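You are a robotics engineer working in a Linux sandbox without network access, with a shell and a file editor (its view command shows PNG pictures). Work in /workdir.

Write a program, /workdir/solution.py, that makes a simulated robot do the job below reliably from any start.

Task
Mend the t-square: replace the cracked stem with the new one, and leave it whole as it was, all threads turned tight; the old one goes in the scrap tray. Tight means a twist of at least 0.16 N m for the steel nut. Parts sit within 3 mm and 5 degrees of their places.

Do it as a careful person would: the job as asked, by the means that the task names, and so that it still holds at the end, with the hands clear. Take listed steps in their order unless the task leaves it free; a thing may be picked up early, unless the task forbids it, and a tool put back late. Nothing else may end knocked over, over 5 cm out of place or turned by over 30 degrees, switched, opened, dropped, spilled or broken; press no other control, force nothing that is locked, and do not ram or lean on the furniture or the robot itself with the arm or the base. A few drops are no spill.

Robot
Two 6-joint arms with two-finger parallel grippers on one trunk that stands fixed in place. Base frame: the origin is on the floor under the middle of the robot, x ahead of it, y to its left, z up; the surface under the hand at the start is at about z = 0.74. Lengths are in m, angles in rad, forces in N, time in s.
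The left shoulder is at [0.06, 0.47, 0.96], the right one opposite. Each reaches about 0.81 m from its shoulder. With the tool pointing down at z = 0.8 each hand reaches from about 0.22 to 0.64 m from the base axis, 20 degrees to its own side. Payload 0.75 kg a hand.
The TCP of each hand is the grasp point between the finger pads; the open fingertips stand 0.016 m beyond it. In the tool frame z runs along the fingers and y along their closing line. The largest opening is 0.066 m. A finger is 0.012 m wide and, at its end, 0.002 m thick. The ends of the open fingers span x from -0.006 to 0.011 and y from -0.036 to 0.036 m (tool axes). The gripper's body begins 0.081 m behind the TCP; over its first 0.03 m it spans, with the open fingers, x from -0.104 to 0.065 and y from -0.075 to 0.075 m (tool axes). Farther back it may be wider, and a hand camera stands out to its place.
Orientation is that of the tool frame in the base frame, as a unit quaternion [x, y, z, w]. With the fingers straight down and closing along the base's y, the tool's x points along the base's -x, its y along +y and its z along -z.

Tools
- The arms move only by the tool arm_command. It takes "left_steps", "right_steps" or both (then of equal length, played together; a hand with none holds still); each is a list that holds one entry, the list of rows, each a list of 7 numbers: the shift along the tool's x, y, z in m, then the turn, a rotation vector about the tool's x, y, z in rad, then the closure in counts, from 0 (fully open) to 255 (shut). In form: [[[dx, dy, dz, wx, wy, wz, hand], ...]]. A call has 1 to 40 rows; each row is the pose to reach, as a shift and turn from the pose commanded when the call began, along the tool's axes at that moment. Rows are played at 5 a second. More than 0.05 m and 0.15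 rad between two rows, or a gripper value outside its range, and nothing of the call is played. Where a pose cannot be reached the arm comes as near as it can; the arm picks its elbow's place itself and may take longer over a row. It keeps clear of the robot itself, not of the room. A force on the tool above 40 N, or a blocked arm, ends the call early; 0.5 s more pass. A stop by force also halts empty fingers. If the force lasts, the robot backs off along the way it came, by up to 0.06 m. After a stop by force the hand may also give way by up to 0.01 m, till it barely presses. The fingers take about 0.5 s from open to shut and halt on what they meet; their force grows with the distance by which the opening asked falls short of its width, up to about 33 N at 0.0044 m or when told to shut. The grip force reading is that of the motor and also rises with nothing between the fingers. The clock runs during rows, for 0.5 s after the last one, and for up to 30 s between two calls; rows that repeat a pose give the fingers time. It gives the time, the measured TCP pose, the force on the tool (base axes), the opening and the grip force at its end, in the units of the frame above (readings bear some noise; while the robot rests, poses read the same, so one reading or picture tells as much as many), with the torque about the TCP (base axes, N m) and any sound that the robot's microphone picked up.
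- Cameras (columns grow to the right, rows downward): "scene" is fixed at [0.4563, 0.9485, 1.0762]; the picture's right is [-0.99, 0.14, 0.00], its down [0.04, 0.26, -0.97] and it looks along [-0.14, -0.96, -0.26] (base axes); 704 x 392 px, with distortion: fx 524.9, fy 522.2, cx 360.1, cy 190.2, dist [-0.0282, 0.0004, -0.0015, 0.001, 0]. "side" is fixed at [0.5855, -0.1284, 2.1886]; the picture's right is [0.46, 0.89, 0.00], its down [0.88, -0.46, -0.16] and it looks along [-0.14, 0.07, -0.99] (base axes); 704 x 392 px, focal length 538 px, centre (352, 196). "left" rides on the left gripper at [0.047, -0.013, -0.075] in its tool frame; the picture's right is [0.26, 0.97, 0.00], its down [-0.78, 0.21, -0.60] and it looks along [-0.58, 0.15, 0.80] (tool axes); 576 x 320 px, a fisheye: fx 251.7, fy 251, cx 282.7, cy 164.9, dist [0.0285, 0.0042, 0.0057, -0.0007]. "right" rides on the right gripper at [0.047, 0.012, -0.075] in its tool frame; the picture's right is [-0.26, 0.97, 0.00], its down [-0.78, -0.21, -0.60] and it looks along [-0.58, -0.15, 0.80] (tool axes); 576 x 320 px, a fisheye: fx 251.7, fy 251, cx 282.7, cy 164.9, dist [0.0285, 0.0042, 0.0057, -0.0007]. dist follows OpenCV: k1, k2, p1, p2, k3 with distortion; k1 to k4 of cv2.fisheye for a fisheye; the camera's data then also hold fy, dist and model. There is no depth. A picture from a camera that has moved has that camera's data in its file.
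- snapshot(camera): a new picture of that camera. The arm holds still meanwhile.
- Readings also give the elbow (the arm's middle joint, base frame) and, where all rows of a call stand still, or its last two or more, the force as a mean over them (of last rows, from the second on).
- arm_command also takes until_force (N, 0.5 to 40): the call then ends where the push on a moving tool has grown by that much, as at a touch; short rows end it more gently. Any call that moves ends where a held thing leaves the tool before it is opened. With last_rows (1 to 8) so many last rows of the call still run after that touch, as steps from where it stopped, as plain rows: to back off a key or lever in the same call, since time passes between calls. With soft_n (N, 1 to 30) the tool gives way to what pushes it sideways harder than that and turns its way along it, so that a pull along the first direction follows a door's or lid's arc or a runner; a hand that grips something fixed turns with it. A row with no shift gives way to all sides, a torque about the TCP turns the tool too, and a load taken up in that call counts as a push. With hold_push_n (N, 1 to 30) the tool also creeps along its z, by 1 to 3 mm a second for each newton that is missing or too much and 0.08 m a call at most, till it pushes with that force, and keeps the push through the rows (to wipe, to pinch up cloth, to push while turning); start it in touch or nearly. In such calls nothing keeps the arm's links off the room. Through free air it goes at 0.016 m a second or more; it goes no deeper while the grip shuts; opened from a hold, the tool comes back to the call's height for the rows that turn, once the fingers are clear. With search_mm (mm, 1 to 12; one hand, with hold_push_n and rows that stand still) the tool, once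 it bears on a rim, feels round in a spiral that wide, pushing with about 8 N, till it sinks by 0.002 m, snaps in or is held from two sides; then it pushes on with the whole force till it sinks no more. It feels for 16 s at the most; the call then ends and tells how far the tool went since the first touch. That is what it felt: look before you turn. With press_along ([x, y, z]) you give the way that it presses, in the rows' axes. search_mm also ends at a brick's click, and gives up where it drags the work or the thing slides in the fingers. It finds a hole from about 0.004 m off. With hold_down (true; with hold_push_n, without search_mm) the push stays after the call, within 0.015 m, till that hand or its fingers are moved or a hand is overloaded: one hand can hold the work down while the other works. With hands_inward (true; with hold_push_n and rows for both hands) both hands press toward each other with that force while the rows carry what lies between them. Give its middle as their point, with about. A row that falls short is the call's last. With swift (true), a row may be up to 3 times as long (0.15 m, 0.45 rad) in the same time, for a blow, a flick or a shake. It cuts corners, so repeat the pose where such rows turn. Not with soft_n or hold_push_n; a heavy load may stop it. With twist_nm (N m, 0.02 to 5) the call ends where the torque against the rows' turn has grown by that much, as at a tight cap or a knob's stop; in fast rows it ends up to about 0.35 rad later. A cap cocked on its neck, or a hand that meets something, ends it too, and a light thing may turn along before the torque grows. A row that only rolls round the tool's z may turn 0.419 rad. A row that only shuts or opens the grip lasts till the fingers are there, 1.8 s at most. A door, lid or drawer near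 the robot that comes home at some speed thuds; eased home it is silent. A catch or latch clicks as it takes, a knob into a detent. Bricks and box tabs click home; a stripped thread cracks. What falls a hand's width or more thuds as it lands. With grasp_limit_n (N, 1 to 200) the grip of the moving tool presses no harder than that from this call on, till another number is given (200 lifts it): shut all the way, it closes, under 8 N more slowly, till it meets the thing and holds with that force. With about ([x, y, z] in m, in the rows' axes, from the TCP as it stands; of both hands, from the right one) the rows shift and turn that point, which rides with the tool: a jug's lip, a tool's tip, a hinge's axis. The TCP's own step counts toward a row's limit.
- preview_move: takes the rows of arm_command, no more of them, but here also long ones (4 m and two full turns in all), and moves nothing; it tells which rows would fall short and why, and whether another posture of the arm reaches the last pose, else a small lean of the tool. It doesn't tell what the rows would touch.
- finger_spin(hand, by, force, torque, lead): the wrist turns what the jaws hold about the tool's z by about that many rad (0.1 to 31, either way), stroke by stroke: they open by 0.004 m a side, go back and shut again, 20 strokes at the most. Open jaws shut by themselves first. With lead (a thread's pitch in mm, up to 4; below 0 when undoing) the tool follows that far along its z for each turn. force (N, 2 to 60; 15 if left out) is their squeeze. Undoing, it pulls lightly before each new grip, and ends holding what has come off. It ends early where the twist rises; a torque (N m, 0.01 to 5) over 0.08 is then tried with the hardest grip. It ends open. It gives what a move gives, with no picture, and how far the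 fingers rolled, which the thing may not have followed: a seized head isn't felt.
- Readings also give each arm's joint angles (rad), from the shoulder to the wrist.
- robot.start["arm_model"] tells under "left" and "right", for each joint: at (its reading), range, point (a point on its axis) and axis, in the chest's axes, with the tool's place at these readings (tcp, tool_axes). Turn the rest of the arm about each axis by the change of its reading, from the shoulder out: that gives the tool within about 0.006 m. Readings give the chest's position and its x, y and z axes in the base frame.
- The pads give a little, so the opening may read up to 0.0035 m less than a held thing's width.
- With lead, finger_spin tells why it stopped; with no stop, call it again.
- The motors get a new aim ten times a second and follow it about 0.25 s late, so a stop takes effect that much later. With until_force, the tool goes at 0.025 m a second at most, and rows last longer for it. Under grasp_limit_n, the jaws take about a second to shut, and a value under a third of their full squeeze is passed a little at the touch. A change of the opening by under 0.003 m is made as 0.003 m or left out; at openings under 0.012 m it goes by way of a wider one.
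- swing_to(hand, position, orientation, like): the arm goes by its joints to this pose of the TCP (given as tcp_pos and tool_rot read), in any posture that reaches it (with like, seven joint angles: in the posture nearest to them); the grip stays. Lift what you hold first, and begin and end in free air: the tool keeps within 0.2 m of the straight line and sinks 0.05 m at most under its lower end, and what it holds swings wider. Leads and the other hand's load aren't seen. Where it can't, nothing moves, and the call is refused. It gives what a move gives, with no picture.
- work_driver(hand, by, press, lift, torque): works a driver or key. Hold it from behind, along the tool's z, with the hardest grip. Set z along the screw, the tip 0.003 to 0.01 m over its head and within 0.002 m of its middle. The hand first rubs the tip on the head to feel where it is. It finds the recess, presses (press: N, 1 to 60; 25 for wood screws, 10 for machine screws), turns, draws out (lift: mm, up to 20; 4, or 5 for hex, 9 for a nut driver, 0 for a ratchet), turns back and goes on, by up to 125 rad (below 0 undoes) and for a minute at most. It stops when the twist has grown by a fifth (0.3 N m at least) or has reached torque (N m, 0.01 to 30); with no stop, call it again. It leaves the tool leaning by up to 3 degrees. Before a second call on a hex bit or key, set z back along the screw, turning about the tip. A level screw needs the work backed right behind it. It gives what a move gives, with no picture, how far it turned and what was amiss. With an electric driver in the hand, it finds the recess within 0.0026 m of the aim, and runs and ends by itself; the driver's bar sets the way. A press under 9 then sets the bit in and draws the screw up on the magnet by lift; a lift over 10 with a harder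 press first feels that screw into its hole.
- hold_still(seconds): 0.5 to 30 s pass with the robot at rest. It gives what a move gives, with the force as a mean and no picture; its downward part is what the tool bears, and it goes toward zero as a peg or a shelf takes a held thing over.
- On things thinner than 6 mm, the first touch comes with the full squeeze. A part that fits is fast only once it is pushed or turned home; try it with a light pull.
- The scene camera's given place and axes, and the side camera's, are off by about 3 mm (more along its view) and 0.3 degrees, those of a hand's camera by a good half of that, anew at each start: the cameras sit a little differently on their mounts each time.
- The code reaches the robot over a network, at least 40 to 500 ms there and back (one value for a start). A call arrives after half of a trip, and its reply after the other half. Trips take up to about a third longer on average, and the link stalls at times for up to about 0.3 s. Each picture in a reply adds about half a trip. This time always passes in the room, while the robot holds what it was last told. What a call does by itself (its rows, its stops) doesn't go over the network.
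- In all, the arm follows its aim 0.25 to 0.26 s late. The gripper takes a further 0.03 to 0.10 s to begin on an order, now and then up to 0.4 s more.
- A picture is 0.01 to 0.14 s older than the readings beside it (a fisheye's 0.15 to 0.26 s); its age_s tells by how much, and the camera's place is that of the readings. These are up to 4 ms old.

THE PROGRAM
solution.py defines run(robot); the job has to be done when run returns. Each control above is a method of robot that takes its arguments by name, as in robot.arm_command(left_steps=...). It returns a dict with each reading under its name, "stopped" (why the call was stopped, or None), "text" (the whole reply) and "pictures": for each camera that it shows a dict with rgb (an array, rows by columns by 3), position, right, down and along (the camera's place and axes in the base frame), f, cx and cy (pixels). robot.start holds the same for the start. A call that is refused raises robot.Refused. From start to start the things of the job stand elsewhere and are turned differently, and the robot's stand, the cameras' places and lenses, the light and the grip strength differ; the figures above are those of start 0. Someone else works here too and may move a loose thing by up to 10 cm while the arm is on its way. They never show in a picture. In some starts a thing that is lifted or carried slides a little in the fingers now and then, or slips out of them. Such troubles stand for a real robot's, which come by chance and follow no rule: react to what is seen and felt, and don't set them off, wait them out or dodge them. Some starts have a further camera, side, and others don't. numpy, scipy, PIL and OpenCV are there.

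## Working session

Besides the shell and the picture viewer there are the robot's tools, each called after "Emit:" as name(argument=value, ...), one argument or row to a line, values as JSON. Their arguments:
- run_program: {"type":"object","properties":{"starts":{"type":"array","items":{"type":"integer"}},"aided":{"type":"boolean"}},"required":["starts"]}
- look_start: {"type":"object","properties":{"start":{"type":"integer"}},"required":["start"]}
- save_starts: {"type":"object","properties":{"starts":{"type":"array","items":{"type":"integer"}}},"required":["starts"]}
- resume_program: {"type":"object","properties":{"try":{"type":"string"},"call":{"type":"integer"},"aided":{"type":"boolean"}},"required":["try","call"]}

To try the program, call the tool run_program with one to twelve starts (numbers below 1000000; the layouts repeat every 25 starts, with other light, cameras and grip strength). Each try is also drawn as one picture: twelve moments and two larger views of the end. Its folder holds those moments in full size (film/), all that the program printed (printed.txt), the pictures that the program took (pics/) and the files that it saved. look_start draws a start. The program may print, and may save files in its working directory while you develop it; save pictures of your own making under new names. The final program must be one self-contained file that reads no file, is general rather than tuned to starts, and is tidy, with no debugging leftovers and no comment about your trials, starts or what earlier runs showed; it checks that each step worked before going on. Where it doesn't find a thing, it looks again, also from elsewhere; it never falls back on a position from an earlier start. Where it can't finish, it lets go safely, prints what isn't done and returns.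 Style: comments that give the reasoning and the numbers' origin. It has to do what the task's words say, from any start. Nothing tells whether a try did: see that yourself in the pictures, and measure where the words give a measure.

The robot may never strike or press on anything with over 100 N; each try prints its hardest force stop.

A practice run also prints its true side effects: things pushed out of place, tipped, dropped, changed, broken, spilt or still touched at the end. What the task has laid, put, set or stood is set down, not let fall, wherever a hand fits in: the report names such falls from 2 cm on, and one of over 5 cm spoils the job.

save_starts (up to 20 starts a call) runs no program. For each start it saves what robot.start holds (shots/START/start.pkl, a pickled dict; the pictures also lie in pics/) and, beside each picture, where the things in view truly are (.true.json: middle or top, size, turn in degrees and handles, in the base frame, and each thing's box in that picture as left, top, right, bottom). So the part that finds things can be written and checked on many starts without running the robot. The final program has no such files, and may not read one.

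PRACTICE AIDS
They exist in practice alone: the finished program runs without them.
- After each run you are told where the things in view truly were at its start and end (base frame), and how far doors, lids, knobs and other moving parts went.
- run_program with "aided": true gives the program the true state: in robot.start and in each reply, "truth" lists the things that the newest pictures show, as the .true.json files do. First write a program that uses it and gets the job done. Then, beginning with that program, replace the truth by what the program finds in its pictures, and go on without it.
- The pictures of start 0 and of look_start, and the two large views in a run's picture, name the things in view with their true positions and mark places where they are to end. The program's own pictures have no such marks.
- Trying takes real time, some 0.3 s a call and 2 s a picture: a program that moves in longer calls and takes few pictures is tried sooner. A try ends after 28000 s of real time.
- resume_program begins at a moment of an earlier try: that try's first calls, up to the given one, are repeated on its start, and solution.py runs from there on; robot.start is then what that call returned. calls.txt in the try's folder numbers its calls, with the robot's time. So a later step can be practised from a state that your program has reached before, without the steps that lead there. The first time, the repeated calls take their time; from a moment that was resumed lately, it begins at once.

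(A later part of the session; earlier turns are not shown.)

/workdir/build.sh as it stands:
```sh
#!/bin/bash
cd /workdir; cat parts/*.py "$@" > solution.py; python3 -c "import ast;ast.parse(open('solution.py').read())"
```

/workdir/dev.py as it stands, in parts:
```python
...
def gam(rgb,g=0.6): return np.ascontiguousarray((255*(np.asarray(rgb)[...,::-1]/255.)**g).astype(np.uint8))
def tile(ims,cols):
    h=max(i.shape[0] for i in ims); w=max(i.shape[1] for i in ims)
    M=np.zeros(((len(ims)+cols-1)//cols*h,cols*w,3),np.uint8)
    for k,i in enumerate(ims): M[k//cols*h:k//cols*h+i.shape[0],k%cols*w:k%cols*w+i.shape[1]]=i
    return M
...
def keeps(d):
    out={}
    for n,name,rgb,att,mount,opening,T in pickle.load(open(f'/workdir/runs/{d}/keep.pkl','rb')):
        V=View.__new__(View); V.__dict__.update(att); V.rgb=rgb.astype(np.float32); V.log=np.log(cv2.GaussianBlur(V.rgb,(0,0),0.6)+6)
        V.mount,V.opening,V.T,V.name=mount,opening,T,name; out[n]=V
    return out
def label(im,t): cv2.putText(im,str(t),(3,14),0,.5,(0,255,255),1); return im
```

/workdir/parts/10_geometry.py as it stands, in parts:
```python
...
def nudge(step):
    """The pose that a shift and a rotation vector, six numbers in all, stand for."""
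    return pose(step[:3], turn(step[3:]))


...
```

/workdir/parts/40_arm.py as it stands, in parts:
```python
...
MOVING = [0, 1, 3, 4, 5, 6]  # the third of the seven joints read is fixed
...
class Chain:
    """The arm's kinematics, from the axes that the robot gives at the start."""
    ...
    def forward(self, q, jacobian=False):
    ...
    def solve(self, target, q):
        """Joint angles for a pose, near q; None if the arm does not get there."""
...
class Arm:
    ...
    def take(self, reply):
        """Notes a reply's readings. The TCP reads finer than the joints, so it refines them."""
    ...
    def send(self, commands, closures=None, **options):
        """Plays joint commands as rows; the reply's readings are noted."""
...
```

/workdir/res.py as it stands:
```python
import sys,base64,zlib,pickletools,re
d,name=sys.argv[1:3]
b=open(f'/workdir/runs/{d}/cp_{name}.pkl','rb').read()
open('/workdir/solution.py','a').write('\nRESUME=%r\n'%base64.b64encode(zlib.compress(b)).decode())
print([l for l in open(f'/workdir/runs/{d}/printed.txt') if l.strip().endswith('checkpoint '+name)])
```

```bash
cd /workdir && head -48 runs/009_start1/printed.txt | cut -c1-200
```

```text
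[204] look new 0.88 288 change [ 0.07 -5.01  1.  ] [-0.62  0.1   0.35] err [2.7 1.2 1.1] [-3.3 -0.8  2.1]
[207] look new 0.83 278 change [ 0.89  0.5  -0.12] [-0.22 -0.49  0.44] err [2.  1.9 1. ] [-2.8 -0.9  2.5]
[210] look new 0.84 208 change [0.33 0.24 0.03] [-0.16 -0.33  0.3 ] err [1.6 2.1 1. ] [-2.4 -0.9  2.8]
[210] at new t=315.0 tcp [257.5   0.4   9.3] tilt [-19.2  -0.3] j6 1.76 w 0.06 F [-0.9, 0.3, 0.4] Mz -0.03 g 0.1  
[211] shut t=317.1 tcp [257.2   0.4   9.1] tilt [-19.2  -0.3] j6 1.76 w 0.043 F [-0.97, -0.84, 1.42] Mz 0.05 g 25.3  
[213] [('new stem', [0.461, -0.256, 0.792], 154.0, 0)]
[213] measure new in R 0.91 209 [-0.37 -0.04  0.81] [0.42 0.24 0.11] sd [0.32 0.27 0.65] [0.99 0.14 0.07]
[218] [('new stem', [0.41, 0.014, 0.803], -92.0, 2)]
[218] measure new in R 0.68 156 [-0.5   0.02 -0.82] [ 0.14 -0.15  0.  ] sd [0.51 0.33 0.8 ] [1.36 0.21 0.09]
[218] S [0.41 0.15 0.81] [-0.21  0.2   0.15]
[219] over t=334.5 tcp [406.3 100.3 872.8] tilt [-0.1 -9.9] j6 -0.88 w 0.066 F [-3.4, 3.9, 0.4] Mz 0.0 g 0.0  
[220] measure new from L 0.74 226 [  4.67   5.94 -11.84] [-0.85 -0.66 -1.67] sd [0.29 0.26 1.23] [1.51 0.35 0.08]
[221] over t=336.2 tcp [49.8  1.5 37. ] tilt [10.1  0. ] j6 -0.95 w 0.066 F [-3.1, 2.6, -0.1] Mz -0.02 g 0.1  
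[222] measure new from L 0.74 226 [ 0.18 -0.21 -0.35] [ 0.03  0.08 -0.06] sd [0.2  0.15 0.51] [0.81 0.21 0.07]
[223] at t=338.2 tcp [50.1 -0.2 12.1] tilt [10.1 -0.1] j6 -0.97 w 0.066 F [-1.0, 0.0, 1.9] Mz -0.05 g 0.0  
[224] measure new from L 0.79 239 [ 0.4  -0.06 -0.15] [ 0.2  -0.14 -0.13] sd [0.21 0.12 0.37] [0.63 0.13 0.06]
[225] shut t=339.9 tcp [50.  -0.1 11.7] tilt [ 9.9 -0.3] j6 -0.96 w 0.043 F [0.69, -0.37, 1.81] Mz -0.02 g 25.4  
[227] [('new stem', [0.41, 0.014, 0.802], -91.0, 2)]
[228] measure new in L 0.80 225 [ 0.26 -0.15 -0.44] [ 0.17 -0.08  0.09] sd [0.2  0.18 0.56] [0.88 0.19 0.07]
[228] checkpoint handed
[230] look jig 0.86 42 change [0.26 0.63 0.63] [-0.18 -1.04  0.16] err [-1.   1.7  3.1] [-2.2  1.3  1.8]
[230] measure new in L 0.86 241 [ 0.   -0.01 -0.04] [0.16 0.01 0.  ] sd [0.19 0.16 0.34] [0.54 0.15 0.07]
[230] stem in jig [ 0.19  1.31 66.96] [-0.37 -1.03  0.16] [('walnut sq', [0.409, 0.208, 0.772], -98.0, 0), ('new stem', [0.393, 0.074, 0.811], -97.0, 1)]
[236] settle True 4
[237] look jig 0.89 77 change [-0.49 -0.22 -0.39] [ 0.06  0.01 -0.02] err [-1.5  2.   2.8] [-2.2  1.2  1.7]
[237] measure new in L 0.86 242 [ 0.03  0.02 -0.03] [ 0.09  0.07 -0.01] sd [0.17 0.16 0.32] [0.51 0.14 0.07]
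[237] stem in jig [-0.63 -0.47 53.33] [-0.39  0.3   0.09] [('walnut sq', [0.409, 0.208, 0.772], -98.0, 0), ('new stem', [0.391, 0.076, 0.795], -97.0, 1)]
[238] pressed t=355.3 tcp [49.3 -0.1 59.7] tilt [ 9.8 -0.8] j6 -1.15 w 0.043 F [0.4, -0.4, 0.8] Mz -0.05 g 25.6  
[239] look jig 0.94 89 change [ 0.13  0.09 -0.01] [ 0.01  0.03 -0.01] err [-1.4  1.9  2.7] [-2.1  1.2  1.7]
[239] measure new in L 0.88 247 [-0.04  0.01 -0.05] [-0.01 -0.01 -0.  ] sd [0.19 0.15 0.27] [0.46 0.13 0.06]
[239] stem in jig [-0.31 -0.13 47.46] [-0.04  0.04  0.03] [('walnut sq', [0.409, 0.208, 0.772], -98.0, 0), ('new stem', [0.391, 0.075, 0.79], -97.0, 1)]
[250] settle False 8
[251] look jig 0.92 79 change [-0.09  0.18  0.19] [ 0.02 -0.03 -0.02] err [-1.3  2.1  2.9] [-2.2  1.2  1.7]
[251] measure new in L 0.89 249 [ 0.02 -0.02  0.06] [0.09 0.1  0.  ] sd [0.16 0.15 0.29] [0.47 0.13 0.06]
[251] stem in jig [ 0.05  0.24 53.37] [0.43 0.33 0.19] [('walnut sq', [0.408, 0.208, 0.772], -98.0, 0), ('new stem', [0.392, 0.075, 0.795], -97.0, 0)]
[252] pressed t=370.4 tcp [49.7  1.  59.2] tilt [ 9.8 -0.2] j6 -1.15 w 0.043 F [-1.3, 0.7, 0.9] Mz -0.04 g 26.1  
[253] look jig 0.93 87 change [ 0.01 -0.25 -0.35] [-0.04  0.03  0.09] err [-1.5  2.   2.6] [-2.2  1.2  1.8]
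[253] measure new in L 0.87 243 [0.04 0.   0.08] [-0.07  0.03 -0.  ] sd [0.17 0.15 0.28] [0.47 0.13 0.07]
[253] stem in jig [ 0.06  0.82 46.85] [ 0.49  0.19 -0.04] [('walnut sq', [0.409, 0.208, 0.772], -98.0, 0), ('new stem', [0.392, 0.074, 0.789], -98.0, 0)]
[258] settle True 2
[259] look jig 0.84 70 change [0.28 0.25 0.41] [-0.05  0.03 -0.02] err [-1.1  1.9  3. ] [-2.2  1.3  1.8]
[259] measure new in L 0.89 247 [-0.01 -0.01  0.01] [ 0.03  0.03 -0.  ] sd [0.17 0.16 0.31] [0.5  0.14 0.06]
[259] stem in jig [ 0.21 -0.11 53.97] [ 0.09  0.09 -0.1 ] [('walnut sq', [0.408, 0.208, 0.772], -98.0, 0), ('new stem', [0.391, 0.075, 0.796], -98.0, 0)]
[260] pressed t=378.8 tcp [49.4 -0.7 58.2] tilt [ 9.8 -1.1] j6 -1.16 w 0.043 F [0.1, -0.3, 0.2] Mz -0.02 g 25.8  
[261] look jig 0.83 80 change [ 0.29 -0.1  -0.08] [-0.05  0.    0.06] err [-1.   1.6  2.9] [-2.2  1.3  1.8]
[261] measure new in L 0.88 246 [-0.01  0.04  0.04] [ 0.01  0.09 -0.02] sd [0.19 0.16 0.28] [0.46 0.13 0.07]
[261] stem in jig [ 0.04 -0.6  46.12] [-0.34  0.28 -0.38] [('walnut sq', [0.408, 0.208, 0.772], -98.0, 0), ('new stem', [0.39, 0.075, 0.788], -98.0, 1)]
[269] settle True 5
```

```bash
cd /workdir && python3 - <<'EOF'
from dev import *
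K=keeps('009_start1'); ns=sorted(K); print(ns)
cv2.imwrite('v/a.png',tile([label(gam(K[n].rgb,.7),n) for n in [ns[i] for i in (3,4,5,7,8,9,10,11,12)]],3))
EOF
```

```text
[204, 207, 210, 213, 218, 220, 222, 224, 228, 230, 237, 239, 251, 253, 259, 261, 270, 272, 274, 277]
```

View /workdir/v/a.png

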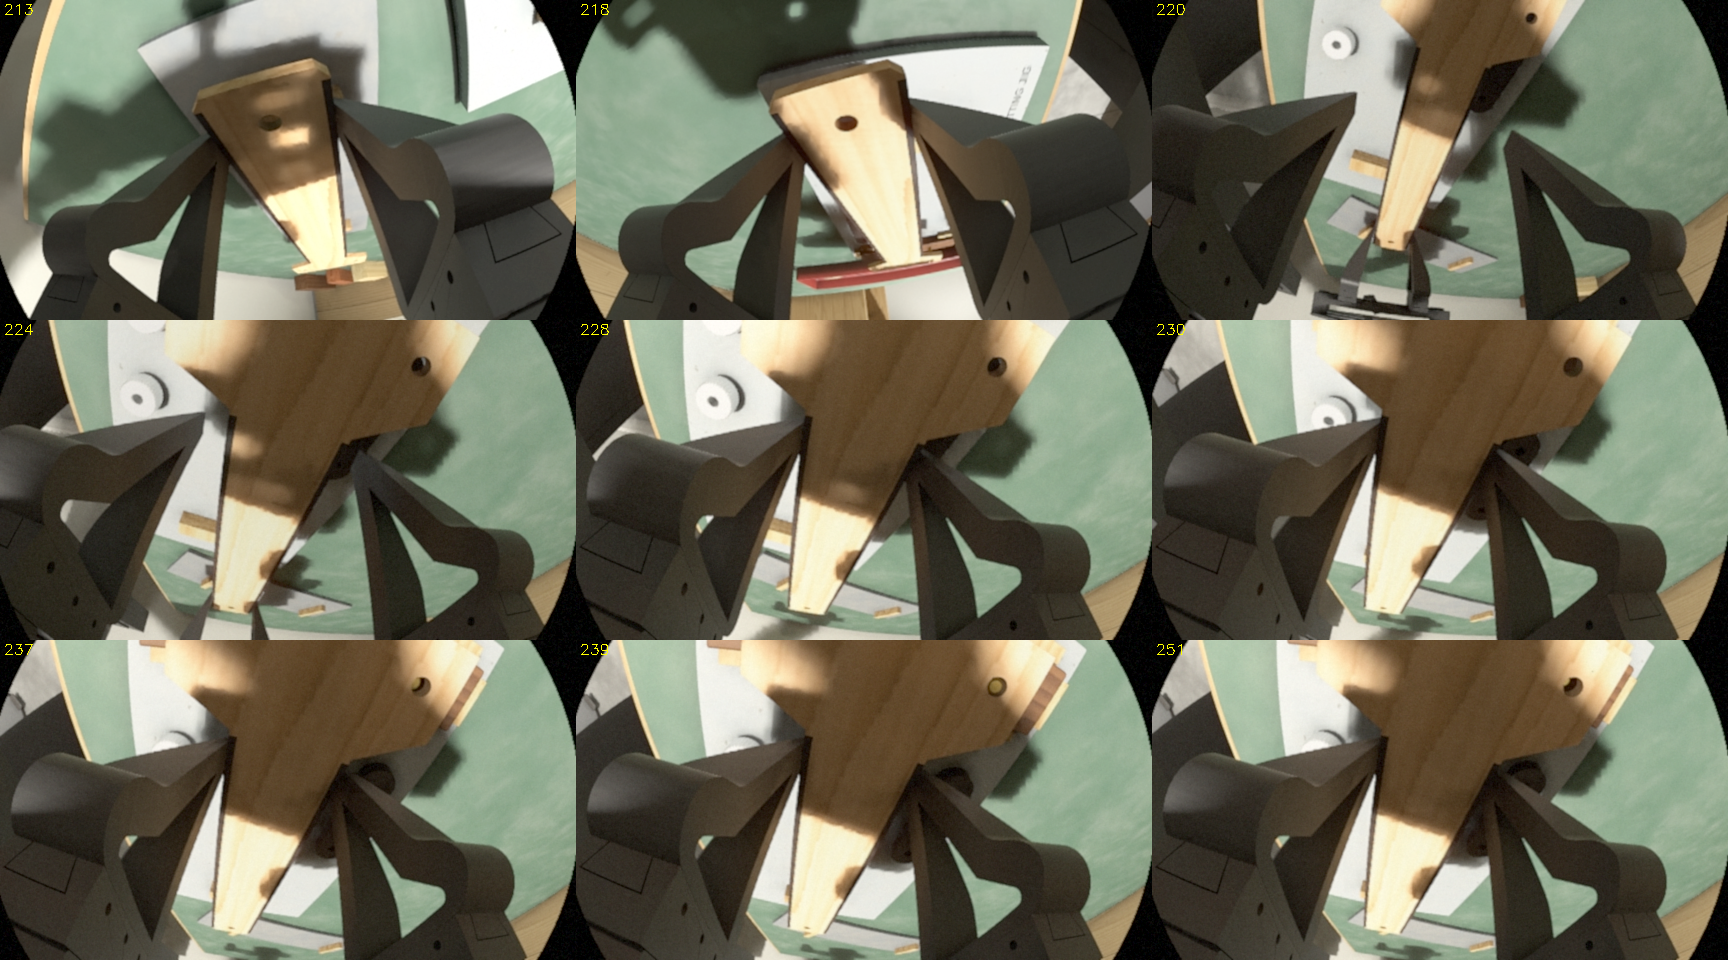

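```bash
cd /workdir && cat > e5.py <<'EOF'
def steps(s):
    L=s.L; r=s.robot
    def show(tag,rep_):
        L.take(rep_); print(tag,'%.1f'%rep_['time'],np.round((L.read[:3,3]-p0)*1e3,1),np.round((np.array(rep_['left_joint angles'])[MOVING]-q0)*1e3,0))
    L.take(r.hold_still(seconds=3)); p0=L.read[:3,3].copy(); q0=np.array(L.reply['left_joint angles'])[MOVING]
    z=[0,0,0,0,0,0,L.closure]
    for k in range(3): show('hold',r.hold_still(seconds=1))
    for k in range(12): show('1row',r.arm_command(left_steps=[[z]]))
    for k in range(3): show('hold',r.hold_still(seconds=1))
    for k in range(8): show('5row',r.arm_command(left_steps=[[z]*5]))
    for k in range(8): show('until',r.arm_command(left_steps=[[z]*2],until_force=20))
    for k in range(12): show('y+.2',r.arm_command(left_steps=[[[0,.0002,0,0,0,0,L.closure]]]))
    for k in range(12): show('z+.5',r.arm_command(left_steps=[[[0,0,.0005,0,0,0,L.closure]]]))
    for k in range(6): show('z+1.5 slow',r.arm_command(left_steps=[[[0,0,.0003*i,0,0,0,L.closure] for i in range(1,6)]]))
EOF
./build.sh harness.py e_base.py e5.py; python3 res.py 007_start1 tray
```

```text
['[202] checkpoint tray\n']
```

Emit:
resume_program(
  try="007_start1",
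  call=202,
)

```text
start 1: the program ran to its end; ended at 386 s after 65 calls; force stops 0; side effects: none; picture: runs/010_start1/film.png
truly, at the start (base frame, m): setting jig middle [0.39, 0.069, 0.754], turned -98.0 degrees; walnut square head middle [0.408, 0.208, 0.772], turned -98.0 degrees; new stem middle [0.461, -0.255, 0.762], turned 155.0 degrees; clamp strip middle [0.408, 0.208, 0.777], turned -98.0 degrees; steel nut middle [0.377, 0.212, 0.787], turned -98.0 degrees; steel nut middle [0.44, 0.204, 0.787], turned -98.0 degrees; cracked stem middle [0.391, 0.075, 0.771], turned -98.0 degrees; scrap tray top [0.471, 0.376, 0.744], turned -7.0 degrees; scrap tray middle [0.471, 0.376, 0.755], turned -7.0 degrees; spare stem board middle [0.461, -0.255, 0.75], turned 155.0 degrees
truly, at the end (base frame, m): setting jig middle [0.39, 0.069, 0.754], turned -98.0 degrees; walnut square head middle [0.409, 0.208, 0.772], turned -98.0 degrees; new stem middle [0.461, -0.255, 0.762], turned 155.0 degrees; clamp strip middle [0.455, 0.099, 0.758], turned 172.0 degrees; steel nut middle [0.34, 0.137, 0.76], turned -112.0 degrees; steel nut middle [0.331, 0.087, 0.76], turned -106.0 degrees; cracked stem middle [0.472, 0.38, 0.746], turned 173.0 degrees; scrap tray top [0.471, 0.375, 0.744], turned -7.0 degrees; spare stem board middle [0.461, -0.255, 0.75], turned 155.0 degrees; scrap tray middle [0.471, 0.375, 0.755], turned -7.0 degrees
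8. -5.  2.  1.  0.]
5row 341.6 [ 1.4 -2.3  5.6] [ 0. -8. -5.  2.  1.  0.]
5row 343.3 [ 1.7 -2.2  5.5] [ 0. -8. -5.  2.  1.  0.]
5row 345.0 [ 1.8 -2.2  5.6] [ 0. -8. -5.  2.  3.  0.]
until 346.1 [ 1.8 -2.2  5.7] [ 0. -8. -5.  2.  3.  0.]
until 347.2 [ 1.8 -2.2  5.8] [  0. -10.  -5.   2.   3.   0.]
until 348.3 [ 1.8 -2.2  5.9] [  0. -10.  -5.   2.   3.   0.]
until 349.4 [ 1.8 -2.3  6. ] [  0. -10.  -5.   2.   3.   0.]
until 350.5 [ 1.8 -2.3  6. ] [  0. -10.  -5.   2.   3.   0.]
until 351.6 [ 1.7 -2.4  6.2] [  0. -10.  -5.   2.   3.   0.]
until 352.7 [ 1.7 -2.4  6.3] [  0. -10.  -5.   2.   3.   0.]
until 353.8 [ 1.7 -2.4  6.3] [  0. -10.  -5.   2.   3.   0.]
y+.2 354.7 [ 1.7 -2.4  6.4] [  0. -10.  -5.   2.   3.   0.]
y+.2 355.6 [ 1.8 -2.5  6.4] [  0. -10.  -5.   2.   3.   0.]
y+.2 356.5 [ 1.8 -2.5  6.5] [  0. -10.  -5.   2.   3.   0.]
y+.2 357.4 [ 1.8 -2.5  6.5] [  0. -10.  -5.   2.   3.   0.]
y+.2 358.3 [ 1.7 -2.5  6.6] [  0. -10.  -5.   2.   3.   0.]
y+.2 359.2 [ 1.7 -2.5  6.6] [  0. -10.  -5.   2.   3.   0.]
y+.2 360.1 [ 1.6 -2.4  6.6] [  0. -12.  -5.   2.   3.   0.]
y+.2 361.0 [ 1.6 -2.3  6.6] [  0. -12.  -5.   2.   3.   0.]
y+.2 361.9 [ 1.5 -2.3  6.6] [  0. -12.  -4.   2.   3.   0.]
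y+.2 362.8 [ 1.5 -2.3  6.6] [  0. -12.  -4.   2.   3.   0.]
y+.2 363.7 [ 1.2 -2.1  6.4] [  0. -12.  -4.   2.   1.   0.]
y+.2 364.6 [ 1.  -1.8  6.2] [  0. -12.  -2.   2.   1.   0.]
z+.5 365.5 [ 0.9 -1.8  6.1] [  0. -12.  -2.   2.   1.   0.]
z+.5 366.4 [ 1.2 -2.   6.1] [  0. -12.  -2.   2.   0.   0.]
z+.5 367.3 [ 1.1 -2.   6.1] [  0. -12.  -2.   2.   0.   0.]
z+.5 368.3 [ 1.3 -2.2  6.1] [  0. -12.   0.   2.  -2.   0.]
z+.5 369.2 [ 1.2 -2.2  6. ] [  0. -12.   0.   2.  -4.   0.]
z+.5 370.1 [ 1.8 -2.8  6.1] [  0. -12.   0.   2.  -7.   0.]
z+.5 371.0 [ 1.7 -2.8  6. ] [  0. -12.   2.   2.  -7.   0.]
z+.5 371.9 [ 1.9 -3.   5.9] [  0. -12.   2.   2.  -9.   0.]
z+.5 372.8 [ 1.8 -2.9  5.8] [  0. -12.   2.   2.  -9.   0.]
z+.5 373.7 [ 1.7 -2.8  5.7] [  0. -12.   2.   2.  -9.   0.]
z+.5 374.6 [ 1.6 -2.8  5.6] [  0. -12.   2.   2.  -9.   0.]
z+.5 375.5 [ 1.8 -2.9  5.4] [  0. -12.   2.   2. -13.   0.]
z+1.5 slow 377.2 [ 2.  -3.1  5.2] [  0. -12.   3.   2. -14.   0.]
z+1.5 slow 378.9 [ 2.4 -3.7  5. ] [  0. -12.   3.   2. -20.   0.]
z+1.5 slow 380.6 [ 2.5 -3.8  4.6] [  0. -12.   3.   2. -21.   0.]
z+1.5 slow 382.3 [ 2.4 -3.7  3.2] [  0.  -8.   5.   2. -23.   0.]
z+1.5 slow 384.0 [ 2.7 -3.8  1.5] [  0.  -5.   5.   2. -28.   0.]
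z+1.5 slow 385.7 [ 2.7 -4.   0.1] [  0.  -3.   7.   2. -32.   0.]
```

```bash
cd /workdir && cat runs/010_start1/printed.txt
```

```text
hold 312.1 [ 0.2 -0.2  0.5] [0. 0. 0. 0. 0. 0.]
hold 313.9 [ 0.4 -0.5  0.9] [ 0. -1. -2.  0.  1.  0.]
hold 315.5 [ 0.6 -0.7  1.4] [ 0. -1. -2.  0.  1.  0.]
1row 316.4 [ 0.5 -0.9  1.6] [ 0. -1. -2.  0.  1.  0.]
1row 317.3 [ 0.5 -1.   1.9] [ 0. -3. -2.  0.  1.  0.]
1row 318.2 [ 0.6 -1.1  2.1] [ 0. -3. -2.  0.  1.  0.]
1row 319.1 [ 0.8 -1.   2.2] [ 0. -3. -4.  0.  1.  0.]
1row 320.0 [ 0.8 -1.   2.4] [ 0. -3. -4.  2.  1.  0.]
1row 320.9 [ 0.9 -1.1  2.6] [ 0. -3. -4.  2.  1.  0.]
1row 321.8 [ 0.9 -1.2  2.7] [ 0. -3. -4.  2.  1.  0.]
1row 322.7 [ 1.1 -1.4  2.9] [ 0. -5. -4.  2.  1.  0.]
1row 323.6 [ 1.1 -1.5  3.1] [ 0. -5. -4.  2.  1.  0.]
1row 324.5 [ 1.2 -1.6  3.2] [ 0. -5. -4.  2.  1.  0.]
1row 325.4 [ 1.2 -1.6  3.4] [ 0. -5. -4.  2.  1.  0.]
1row 326.3 [ 1.2 -1.5  3.6] [ 0. -5. -4.  2.  1.  0.]
hold 328.0 [ 1.2 -1.5  3.9] [ 0. -5. -4.  2.  1.  0.]
hold 329.7 [ 1.3 -1.6  4.1] [ 0. -7. -5.  2.  1.  0.]
hold 331.4 [ 1.6 -1.9  4.1] [ 0. -7. -5.  2.  1.  0.]
5row 333.1 [ 1.7 -2.   4.3] [ 0. -7. -5.  2.  1.  0.]
5row 334.8 [ 1.7 -2.   4.5] [ 0. -7. -5.  2.  1.  0.]
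5row 336.5 [ 1.3 -2.2  5.1] [ 0. -7. -5.  2.  1.  0.]
5row 338.2 [ 1.4 -2.2  5.2] [ 0. -8. -5.  2.  1.  0.]
5row 339.9 [ 1.4 -2.3  5.4] [ 0. -8. -5.  2.  1.  0.]
5row 341.6 [ 1.4 -2.3  5.6] [ 0. -8. -5.  2.  1.  0.]
5row 343.3 [ 1.7 -2.2  5.5] [ 0. -8. -5.  2.  1.  0.]
5row 345.0 [ 1.8 -2.2  5.6] [ 0. -8. -5.  2.  3.  0.]
until 346.1 [ 1.8 -2.2  5.7] [ 0. -8. -5.  2.  3.  0.]
until 347.2 [ 1.8 -2.2  5.8] [  0. -10.  -5.   2.   3.   0.]
until 348.3 [ 1.8 -2.2  5.9] [  0. -10.  -5.   2.   3.   0.]
until 349.4 [ 1.8 -2.3  6. ] [  0. -10.  -5.   2.   3.   0.]
until 350.5 [ 1.8 -2.3  6. ] [  0. -10.  -5.   2.   3.   0.]
until 351.6 [ 1.7 -2.4  6.2] [  0. -10.  -5.   2.   3.   0.]
until 352.7 [ 1.7 -2.4  6.3] [  0. -10.  -5.   2.   3.   0.]
until 353.8 [ 1.7 -2.4  6.3] [  0. -10.  -5.   2.   3.   0.]
y+.2 354.7 [ 1.7 -2.4  6.4] [  0. -10.  -5.   2.   3.   0.]
y+.2 355.6 [ 1.8 -2.5  6.4] [  0. -10.  -5.   2.   3.   0.]
y+.2 356.5 [ 1.8 -2.5  6.5] [  0. -10.  -5.   2.   3.   0.]
y+.2 357.4 [ 1.8 -2.5  6.5] [  0. -10.  -5.   2.   3.   0.]
y+.2 358.3 [ 1.7 -2.5  6.6] [  0. -10.  -5.   2.   3.   0.]
y+.2 359.2 [ 1.7 -2.5  6.6] [  0. -10.  -5.   2.   3.   0.]
y+.2 360.1 [ 1.6 -2.4  6.6] [  0. -12.  -5.   2.   3.   0.]
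y+.2 361.0 [ 1.6 -2.3  6.6] [  0. -12.  -5.   2.   3.   0.]
y+.2 361.9 [ 1.5 -2.3  6.6] [  0. -12.  -4.   2.   3.   0.]
y+.2 362.8 [ 1.5 -2.3  6.6] [  0. -12.  -4.   2.   3.   0.]
y+.2 363.7 [ 1.2 -2.1  6.4] [  0. -12.  -4.   2.   1.   0.]
y+.2 364.6 [ 1.  -1.8  6.2] [  0. -12.  -2.   2.   1.   0.]
z+.5 365.5 [ 0.9 -1.8  6.1] [  0. -12.  -2.   2.   1.   0.]
z+.5 366.4 [ 1.2 -2.   6.1] [  0. -12.  -2.   2.   0.   0.]
z+.5 367.3 [ 1.1 -2.   6.1] [  0. -12.  -2.   2.   0.   0.]
z+.5 368.3 [ 1.3 -2.2  6.1] [  0. -12.   0.   2.  -2.   0.]
z+.5 369.2 [ 1.2 -2.2  6. ] [  0. -12.   0.   2.  -4.   0.]
z+.5 370.1 [ 1.8 -2.8  6.1] [  0. -12.   0.   2.  -7.   0.]
z+.5 371.0 [ 1.7 -2.8  6. ] [  0. -12.   2.   2.  -7.   0.]
z+.5 371.9 [ 1.9 -3.   5.9] [  0. -12.   2.   2.  -9.   0.]
z+.5 372.8 [ 1.8 -2.9  5.8] [  0. -12.   2.   2.  -9.   0.]
z+.5 373.7 [ 1.7 -2.8  5.7] [  0. -12.   2.   2.  -9.   0.]
z+.5 374.6 [ 1.6 -2.8  5.6] [  0. -12.   2.   2.  -9.   0.]
z+.5 375.5 [ 1.8 -2.9  5.4] [  0. -12.   2.   2. -13.   0.]
z+1.5 slow 377.2 [ 2.  -3.1  5.2] [  0. -12.   3.   2. -14.   0.]
z+1.5 slow 378.9 [ 2.4 -3.7  5. ] [  0. -12.   3.   2. -20.   0.]
z+1.5 slow 380.6 [ 2.5 -3.8  4.6] [  0. -12.   3.   2. -21.   0.]
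z+1.5 slow 382.3 [ 2.4 -3.7  3.2] [  0.  -8.   5.   2. -23.   0.]
z+1.5 slow 384.0 [ 2.7 -3.8  1.5] [  0.  -5.   5.   2. -28.   0.]
z+1.5 slow 385.7 [ 2.7 -4.   0.1] [  0.  -3.   7.   2. -32.   0.]
```

```bash
cd /workdir && cat > lag.py <<'EOF'
from dev import *
st=pickle.load(open('shots/%s/start.pkl'%sys.argv[1].split('start')[1],'rb'))
C=Chain(st['arm_model']['left'],np.array(st['chest position']))
L=pickle.load(open(f'runs/{sys.argv[1]}/log.pkl','rb')); a,b=int(sys.argv[2]),int(sys.argv[3])
prev=None
np.set_printoptions(precision=1,suppress=True,linewidth=200,formatter={'float':lambda x:'%6.1f'%x})
for n,name,kw,r in L:
    if 'left_tcp_pos' not in r: continue
    q=np.array(r['left_joint angles'])[MOVING]
    if prev is not None and a<=n<=b and 'left_steps' in kw:
        rows=np.array(kw['left_steps'][0]); T=C.forward(prev[0])@nudge(rows[-1,:6]); dq=C.solve(T,prev[0])-prev[0]
        print(n,'%2d'%len(rows),'cmd',dq*1e3,'act',(q-prev[0])*1e3,'dp',(np.array(r['left_tcp_pos'])-prev[1])*1e3)
    prev=q,np.array(r['left_tcp_pos'])
EOF
python3 lag.py 009_start1 231 271
```

```text
231  2 cmd [  14.1   32.7    6.3  -25.7  -18.2   20.4] act [  12.0    4.0   10.0  -26.0  -24.0   25.0] dp [  -1.6   -1.2   -4.1]
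232  4 cmd [  -7.8   22.2  -13.0    7.3   -9.5  -11.6] act [  -4.0   23.0   -3.0    3.0   -2.0  -11.0] dp [  -0.6    2.3   -9.9]
233  2 cmd [   0.0   -0.0    0.0    2.6   -5.7    0.1] act [   0.0    3.0   -5.0    0.0    0.0    0.0] dp [   1.4   -1.3   -0.1]
234  2 cmd [   0.0   -0.0   -0.0    0.7    6.1    5.3] act [   0.0    0.0    0.0    0.0    0.0    4.0] dp [   0.1   -0.1    0.1]
235  2 cmd [   0.0   -0.0   -0.0    0.4    3.7   -2.4] act [   0.0    0.0    0.0    2.0    0.0    0.0] dp [   0.0    0.0   -0.1]
236  2 cmd [  -0.0   -0.0   -0.0    0.0    3.7   -1.6] act [   0.0    0.0    0.0    0.0    5.0    0.0] dp [  -0.9    0.6   -0.2]
238  4 cmd [  -0.2   13.0   16.9    6.5  -29.6   -7.8] act [   0.0   10.0    5.0    5.0  -22.0   -7.0] dp [   0.1   -0.2   -5.6]
240  4 cmd [   0.5  -44.5  -17.0   -6.1   31.2    7.4] act [  -1.0  -19.0    0.0   -2.0   24.0    7.0] dp [  -1.0    1.1    8.0]
241  2 cmd [   4.1   -7.5   -4.4   -1.8    4.9   -3.2] act [   1.0   -5.0   -2.0   -1.0    2.0   -6.0] dp [   0.7   -1.1    3.4]
242  3 cmd [  -0.3   30.0   12.2    3.7  -15.3    3.8] act [   0.0    0.0    0.0    0.0  -14.0    6.0] dp [   2.1   -1.8   -0.2]
243  2 cmd [  -4.8    9.1    1.2    2.3    5.7   -8.5] act [   0.0    9.0    2.0    7.0    3.0   -7.0] dp [  -2.1    1.1   -3.9]
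244  2 cmd [  -0.0    0.0    0.0   -6.5   -3.4    3.2] act [  -1.0    0.0    3.0    0.0   -5.0   -2.0] dp [  -0.4    0.7   -1.0]
245  2 cmd [  -0.0   -0.0    0.0   -1.5   -3.4   -2.9] act [   0.0    2.0    0.0   -2.0    0.0    0.0] dp [  -0.1    0.8   -1.5]
246  2 cmd [   5.0  -17.0  -17.7   -5.1    9.3    7.5] act [   0.0    0.0  -15.0  -11.0   16.0    0.0] dp [   3.1   -1.2    3.9]
247  2 cmd [   1.3   -1.5   23.5    9.2  -15.4    5.3] act [   3.0    0.0   10.0    7.0  -14.0    9.0] dp [  -2.5   -1.5   -2.2]
248  2 cmd [  -0.0    0.0   -0.0  -11.7    6.4    3.2] act [   0.0    0.0    4.0   -7.0    0.0    1.0] dp [  -0.6    2.1   -1.0]
249  2 cmd [   0.0   -0.0    0.0   -0.0   -7.7    0.0] act [   0.0    0.0    0.0   -1.0   -4.0   -1.0] dp [   0.4   -0.1    0.0]
250  2 cmd [   0.0   -0.0    0.0    3.0   -2.5    0.0] act [   0.0    0.0    1.0    0.0   -3.0    5.0] dp [   0.6   -0.6    0.0]
252  4 cmd [  -7.8   35.4  -11.3   13.4   -9.1  -17.6] act [   0.0   13.0    0.0    5.0  -16.0  -11.0] dp [   0.6    0.0   -6.1]
254  4 cmd [  -1.8  -45.5   -7.4    4.8   41.6    2.1] act [  -5.0  -15.0   -6.0   14.0   40.0   -7.0] dp [  -2.2    1.3    8.8]
255  2 cmd [   7.4   -9.8   -0.7  -12.2   -4.6    7.4] act [   0.0  -11.0    0.0  -11.0    2.0    7.0] dp [   1.5   -0.2    3.9]
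256  3 cmd [   1.2   30.4   14.7    5.5  -17.5   -4.6] act [   3.0    6.0    0.0    0.0  -12.0    2.0] dp [   0.5   -1.6   -2.0]
257  2 cmd [  -4.7    5.5    3.9    3.7   -7.1   -5.8] act [   0.0    5.0    1.0    2.0   -9.0   -3.0] dp [   0.7   -0.4   -2.6]
258  2 cmd [  -0.0    0.0   -0.0   -4.0   10.7    3.2] act [   0.0    0.0    4.0    0.0    0.0   -2.0] dp [  -1.6    1.2   -1.3]
260  4 cmd [  -1.7   16.5    2.8    8.3  -21.8   -7.6] act [  -1.0   17.0    1.0    5.0  -10.0  -11.0] dp [  -0.5    0.5   -7.9]
262  4 cmd [  -0.9  -49.4  -13.7   -4.5   26.8   11.1] act [  -2.0  -22.0   -1.0    2.0   22.0    4.0] dp [   0.0    0.0   10.5]
263  2 cmd [   0.0   -7.9   -0.1   -4.6    2.0    5.6] act [   0.0  -11.0   -2.0   -3.0    0.0   10.0] dp [   1.9   -0.7    5.8]
264  4 cmd [   4.0   35.5   14.5    3.0  -16.6   -9.6] act [   0.0    7.0    7.0   -2.0  -19.0    0.0] dp [   0.3    0.7   -5.5]
265  2 cmd [   0.4    7.6  -15.1    3.5    9.5   -8.6] act [   0.0    9.0   -4.0    5.0   12.0  -14.0] dp [  -2.2    1.0   -3.3]
266  2 cmd [   0.0   -0.0    0.0    2.1   -9.5    5.2] act [   0.0    3.0   -1.0   -2.0  -12.0    6.0] dp [   2.1   -2.0   -0.3]
267  2 cmd [  -0.0   -0.0   -0.0   -3.7   10.5    0.6] act [   2.0    0.0   -2.0    0.0   16.0   -4.0] dp [  -3.0    1.0    0.1]
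268  2 cmd [  -0.0    0.0   -0.0   -6.0  -10.8   10.1] act [   0.0    0.0   -2.0   -3.0   -9.0   12.0] dp [   2.5   -0.8    0.1]
269  2 cmd [  -0.0    0.0   -0.0   -1.5    7.8   -4.4] act [   0.0    0.0    0.0   -4.0    7.0    2.0] dp [  -1.0    0.9   -0.2]
271  4 cmd [  -4.2   14.8   15.9   15.9  -31.1  -16.9] act [   0.0   12.0    0.0    4.0  -24.0   -5.0] dp [   2.1   -1.6   -5.1]
```

```bash
cd /workdir && cat > e5.py <<'EOF'
def steps(s):
    L=s.L; rng=np.random.default_rng(0); np.set_printoptions(precision=1)
    L.forget_command2=None
    base=L.command.copy(); base[:3]=L.q[:3]+L.sag[:3]
    L.send([base]*2)
    W=np.array([0,0,0,1,1,1.])*1e-3
    methods={'step':[0],'dither1':[12,-8,4,0],'dither2':[14,14,-9,-9,5,5,0],'side':[15,15,10,5,0],'sidequick':[12,12,0],'sideslow':[12,12,10,8,6,4,2,0]}
    for name,m in methods.items():
        lags=[]
        for k in range(12):
            c=base+W*rng.uniform(-7,7,6)
            L.send([c+W*x for x in m]); lags.append((c-L.q)*1e3)
        lags=np.array(lags); print(name,'mean',lags.mean(0),'sd',lags.std(0)); print(lags[:,3:].T)
    for way in (1,-1,1):
      for k in range(8):
        c=L.command.copy(); c[1]+=way*.005; q=L.q.copy(); p=L.read[:3,3].copy()
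        L.send([c]); print('j2',way,(L.q-q)*1e3,(L.read[:3,3]-p)*1e3)
EOF
./build.sh harness.py e_base.py e5.py; python3 res.py 007_start1 tray
```

```text
['[202] checkpoint tray\n']
```

Emit:
resume_program(
  try="007_start1",
  call=202,
)

```text
start 1: the program ran to its end; ended at 448 s after 97 calls; force stops 0; side effects: none; picture: runs/011_start1/film.png
truly, at the start (base frame, m): setting jig middle [0.39, 0.069, 0.754], turned -98.0 degrees; walnut square head middle [0.408, 0.208, 0.772], turned -98.0 degrees; new stem middle [0.461, -0.255, 0.762], turned 155.0 degrees; clamp strip middle [0.408, 0.208, 0.777], turned -98.0 degrees; steel nut middle [0.377, 0.212, 0.787], turned -98.0 degrees; steel nut middle [0.44, 0.204, 0.787], turned -98.0 degrees; cracked stem middle [0.391, 0.075, 0.771], turned -98.0 degrees; scrap tray top [0.471, 0.376, 0.744], turned -7.0 degrees; scrap tray middle [0.471, 0.376, 0.755], turned -7.0 degrees; spare stem board middle [0.461, -0.255, 0.75], turned 155.0 degrees
truly, at the end (base frame, m): setting jig middle [0.39, 0.069, 0.754], turned -98.0 degrees; walnut square head middle [0.409, 0.208, 0.772], turned -98.0 degrees; new stem middle [0.461, -0.255, 0.762], turned 155.0 degrees; clamp strip middle [0.455, 0.099, 0.758], turned 172.0 degrees; steel nut middle [0.34, 0.137, 0.76], turned -112.0 degrees; steel nut middle [0.331, 0.087, 0.76], turned -106.0 degrees; cracked stem middle [0.472, 0.38, 0.746], turned 173.0 degrees; scrap tray top [0.471, 0.375, 0.744], turned -7.0 degrees; spare stem board middle [0.461, -0.255, 0.75], turned 155.0 degrees; scrap tray middle [0.471, 0.375, 0.755], turned -7.0 degrees
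.7 -0.3 -0.3 -9. ]]
dither2 mean [ 0.9 -4.5  3.8  6.8 -3.2 -5.7] sd [0.2 0.3 0.9 1.5 3.2 2.9]
[[  3.3   6.    7.8   8.2   6.9   6.5   6.4   7.2   8.1   4.6   7.    9.2]
 [  1.4  -0.8   1.1  -5.1  -2.6  -7.7  -5.8  -7.9  -2.    1.1  -4.1  -5.5]
 [ -3.4  -6.2  -3.   -4.   -6.5 -11.6  -6.7  -8.7  -4.2  -1.3  -9.6  -3.5]]
side mean [ 1.1 -4.3  4.3  5.5 -5.5 -5.5] sd [0.2 0.3 0.4 3.1 2.8 3.5]
[[  3.7   4.    3.5  10.4   6.8   1.6   5.9   6.6  10.6   1.9   1.8   8.9]
 [ -9.2  -5.   -4.   -6.7  -6.   -3.2   2.   -6.9  -7.9  -5.8  -6.1  -7.3]
 [ -7.3  -6.8  -0.   -9.2  -7.6  -3.5  -2.8  -4.9  -9.1   0.7  -4.5 -11.3]]
sidequick mean [ 1.2 -4.   2.1  4.7 -6.  -7.1] sd [0.2 0.2 0.5 2.5 1.7 3.2]
[[  3.2   3.1   9.    4.    1.9   3.9   2.7   4.3   7.9   3.2   4.2   9.7]
 [ -5.1  -7.9  -5.9  -8.1  -7.3  -8.2  -3.3  -2.5  -6.1  -6.6  -5.4  -5.5]
 [-10.1  -8.5 -10.5  -9.6  -5.1  -4.9  -6.4  -3.7 -10.1  -7.    0.7  -9.7]]
sideslow mean [ 1.2 -4.   3.3  6.3 -4.2 -7.7] sd [0.3 0.2 0.6 1.3 3.1 1.9]
[[  5.7   5.5   7.4   4.8   6.8   5.9   7.5   8.7   7.1   5.5   6.3   3.9]
 [ -7.2  -0.5  -7.4   1.5  -6.6  -4.4  -1.1  -4.1  -3.6  -2.   -9.6  -4.9]
 [ -8.8  -9.5  -6.1  -6.8  -6.5  -8.6  -6.9 -10.4  -5.   -8.1 -10.6  -4.5]]
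j2 1 [ 0.   0.1 -0.1  0.  -4.1 -0. ] [ 0.6 -0.6  0. ]
j2 1 [ 0.3  0.   0.  -1.9 -0.   0. ] [0.1 0.1 0. ]
j2 1 [-0.4  3.6  1.4 -5.1 -2.7  3. ] [ 0.5  1.  -2.1]
j2 1 [ 0.1  4.9  0.9  2.1  0.7 -1. ] [-1.1  0.5 -2.5]
j2 1 [-0.3  6.4 -0.2  0.9  6.1 -0. ] [-1.4  1.4 -2.9]
j2 1 [ 0.1  5.2 -0.1  0.  -2.1 -0. ] [-0.2  0.1 -2.4]
j2 1 [ 0.   3.  -0.2 -1.  -4.7  0. ] [ 0.5 -0.3 -1.3]
j2 1 [-0.   7.7  0.7 -0.   3.2  0. ] [-1.4  1.4 -3.8]
j2 -1 [-0.1  0.   0.3 -0.  -1.8  0. ] [ 0.2 -0.1 -0.1]
j2 -1 [ 0.1  0.3 -0.5  0.   3.5 -0. ] [-0.4  0.3  0. ]
j2 -1 [ 0.  -0.2 -0.  -0.  -2.   0. ] [ 0.3 -0.3  0.1]
j2 -1 [-0.1 -0.4  0.4 -0.   0.4  0. ] [-0.1  0.2  0.1]
j2 -1 [ 0.2 -0.3 -0.2  1.1 -0.1 -0. ] [-0.1 -0.3  0.2]
j2 -1 [ 0.3 -0.2 -0.5  0.1  0.9 -0. ] [ 0.  -0.2  0.1]
j2 -1 [ 0.1 -5.3 -0.4 -1.   2.6  1. ] [ 0.3 -0.1  2.7]
j2 -1 [-0.6 -6.3 -0.  -0.2 -2.3 -0. ] [ 1.2 -0.7  2.9]
j2 1 [ 0.2 -0.3  0.2  0.1 -6.7  0. ] [ 0.8 -1.   0.1]
j2 1 [-0.1 -0.5  0.3 -0.  -0.4 -0. ] [0.1 0.  0.1]
j2 1 [ 0.1 -0.5  0.6  0.   3.6  0. ] [-0.7  0.6  0.1]
j2 1 [0. 0. 0. 0. 0. 0.] [0. 0. 0.]
j2 1 [-0.1  0.3 -0.1 -0.  -0.2 -0. ] [ 0.1  0.  -0.1]
j2 1 [ 0.   0.9 -1.1 -0.  -1.3 -0. ] [ 0.4 -0.4 -0.1]
j2 1 [-0.2  7.3  1.1 -0.   1.6  0. ] [-1.2  1.3 -3.7]
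j2 1 [ 0.   0.3 -0.2  0.  -1.2 -0. ] [ 0.2 -0.2 -0.1]
```

```bash
cd /workdir && head -24 runs/011_start1/printed.txt
```

```text
step mean [ 0.6 -6.3  2.2  9.3 -1.  -5.7] sd [0.2 0.4 0.4 3.9 3.1 4. ]
[[  4.7  17.    6.4   8.6  16.3   8.9   7.5  10.    4.   11.8   8.8   8. ]
 [  4.2   0.7   0.2  -2.4  -2.1  -3.1  -2.4  -5.1   4.3  -4.8  -3.7   2.3]
 [  1.7 -11.   -3.5  -6.   -6.   -8.7  -6.6  -6.3 -10.2 -10.3  -1.7  -0.1]]
dither1 mean [ 0.4 -5.3  3.1  8.5 -3.1 -5. ] sd [0.3 0.3 0.8 2.  1.8 2.7]
[[ 6.4  7.4 12.5  9.5  9.   8.1  9.7  7.3  8.4  4.7  8.4 11. ]
 [ 0.3 -2.9 -1.9 -1.5 -3.3 -2.  -5.  -5.7 -4.7 -1.9 -2.4 -5.9]
 [-4.1 -5.1 -5.9 -6.7 -7.8 -5.  -7.8 -5.1 -2.7 -0.3 -0.3 -9. ]]
dither2 mean [ 0.9 -4.5  3.8  6.8 -3.2 -5.7] sd [0.2 0.3 0.9 1.5 3.2 2.9]
[[  3.3   6.    7.8   8.2   6.9   6.5   6.4   7.2   8.1   4.6   7.    9.2]
 [  1.4  -0.8   1.1  -5.1  -2.6  -7.7  -5.8  -7.9  -2.    1.1  -4.1  -5.5]
 [ -3.4  -6.2  -3.   -4.   -6.5 -11.6  -6.7  -8.7  -4.2  -1.3  -9.6  -3.5]]
side mean [ 1.1 -4.3  4.3  5.5 -5.5 -5.5] sd [0.2 0.3 0.4 3.1 2.8 3.5]
[[  3.7   4.    3.5  10.4   6.8   1.6   5.9   6.6  10.6   1.9   1.8   8.9]
 [ -9.2  -5.   -4.   -6.7  -6.   -3.2   2.   -6.9  -7.9  -5.8  -6.1  -7.3]
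 [ -7.3  -6.8  -0.   -9.2  -7.6  -3.5  -2.8  -4.9  -9.1   0.7  -4.5 -11.3]]
sidequick mean [ 1.2 -4.   2.1  4.7 -6.  -7.1] sd [0.2 0.2 0.5 2.5 1.7 3.2]
[[  3.2   3.1   9.    4.    1.9   3.9   2.7   4.3   7.9   3.2   4.2   9.7]
 [ -5.1  -7.9  -5.9  -8.1  -7.3  -8.2  -3.3  -2.5  -6.1  -6.6  -5.4  -5.5]
 [-10.1  -8.5 -10.5  -9.6  -5.1  -4.9  -6.4  -3.7 -10.1  -7.    0.7  -9.7]]
sideslow mean [ 1.2 -4.   3.3  6.3 -4.2 -7.7] sd [0.3 0.2 0.6 1.3 3.1 1.9]
[[  5.7   5.5   7.4   4.8   6.8   5.9   7.5   8.7   7.1   5.5   6.3   3.9]
 [ -7.2  -0.5  -7.4   1.5  -6.6  -4.4  -1.1  -4.1  -3.6  -2.   -9.6  -4.9]
 [ -8.8  -9.5  -6.1  -6.8  -6.5  -8.6  -6.9 -10.4  -5.   -8.1 -10.6  -4.5]]
```

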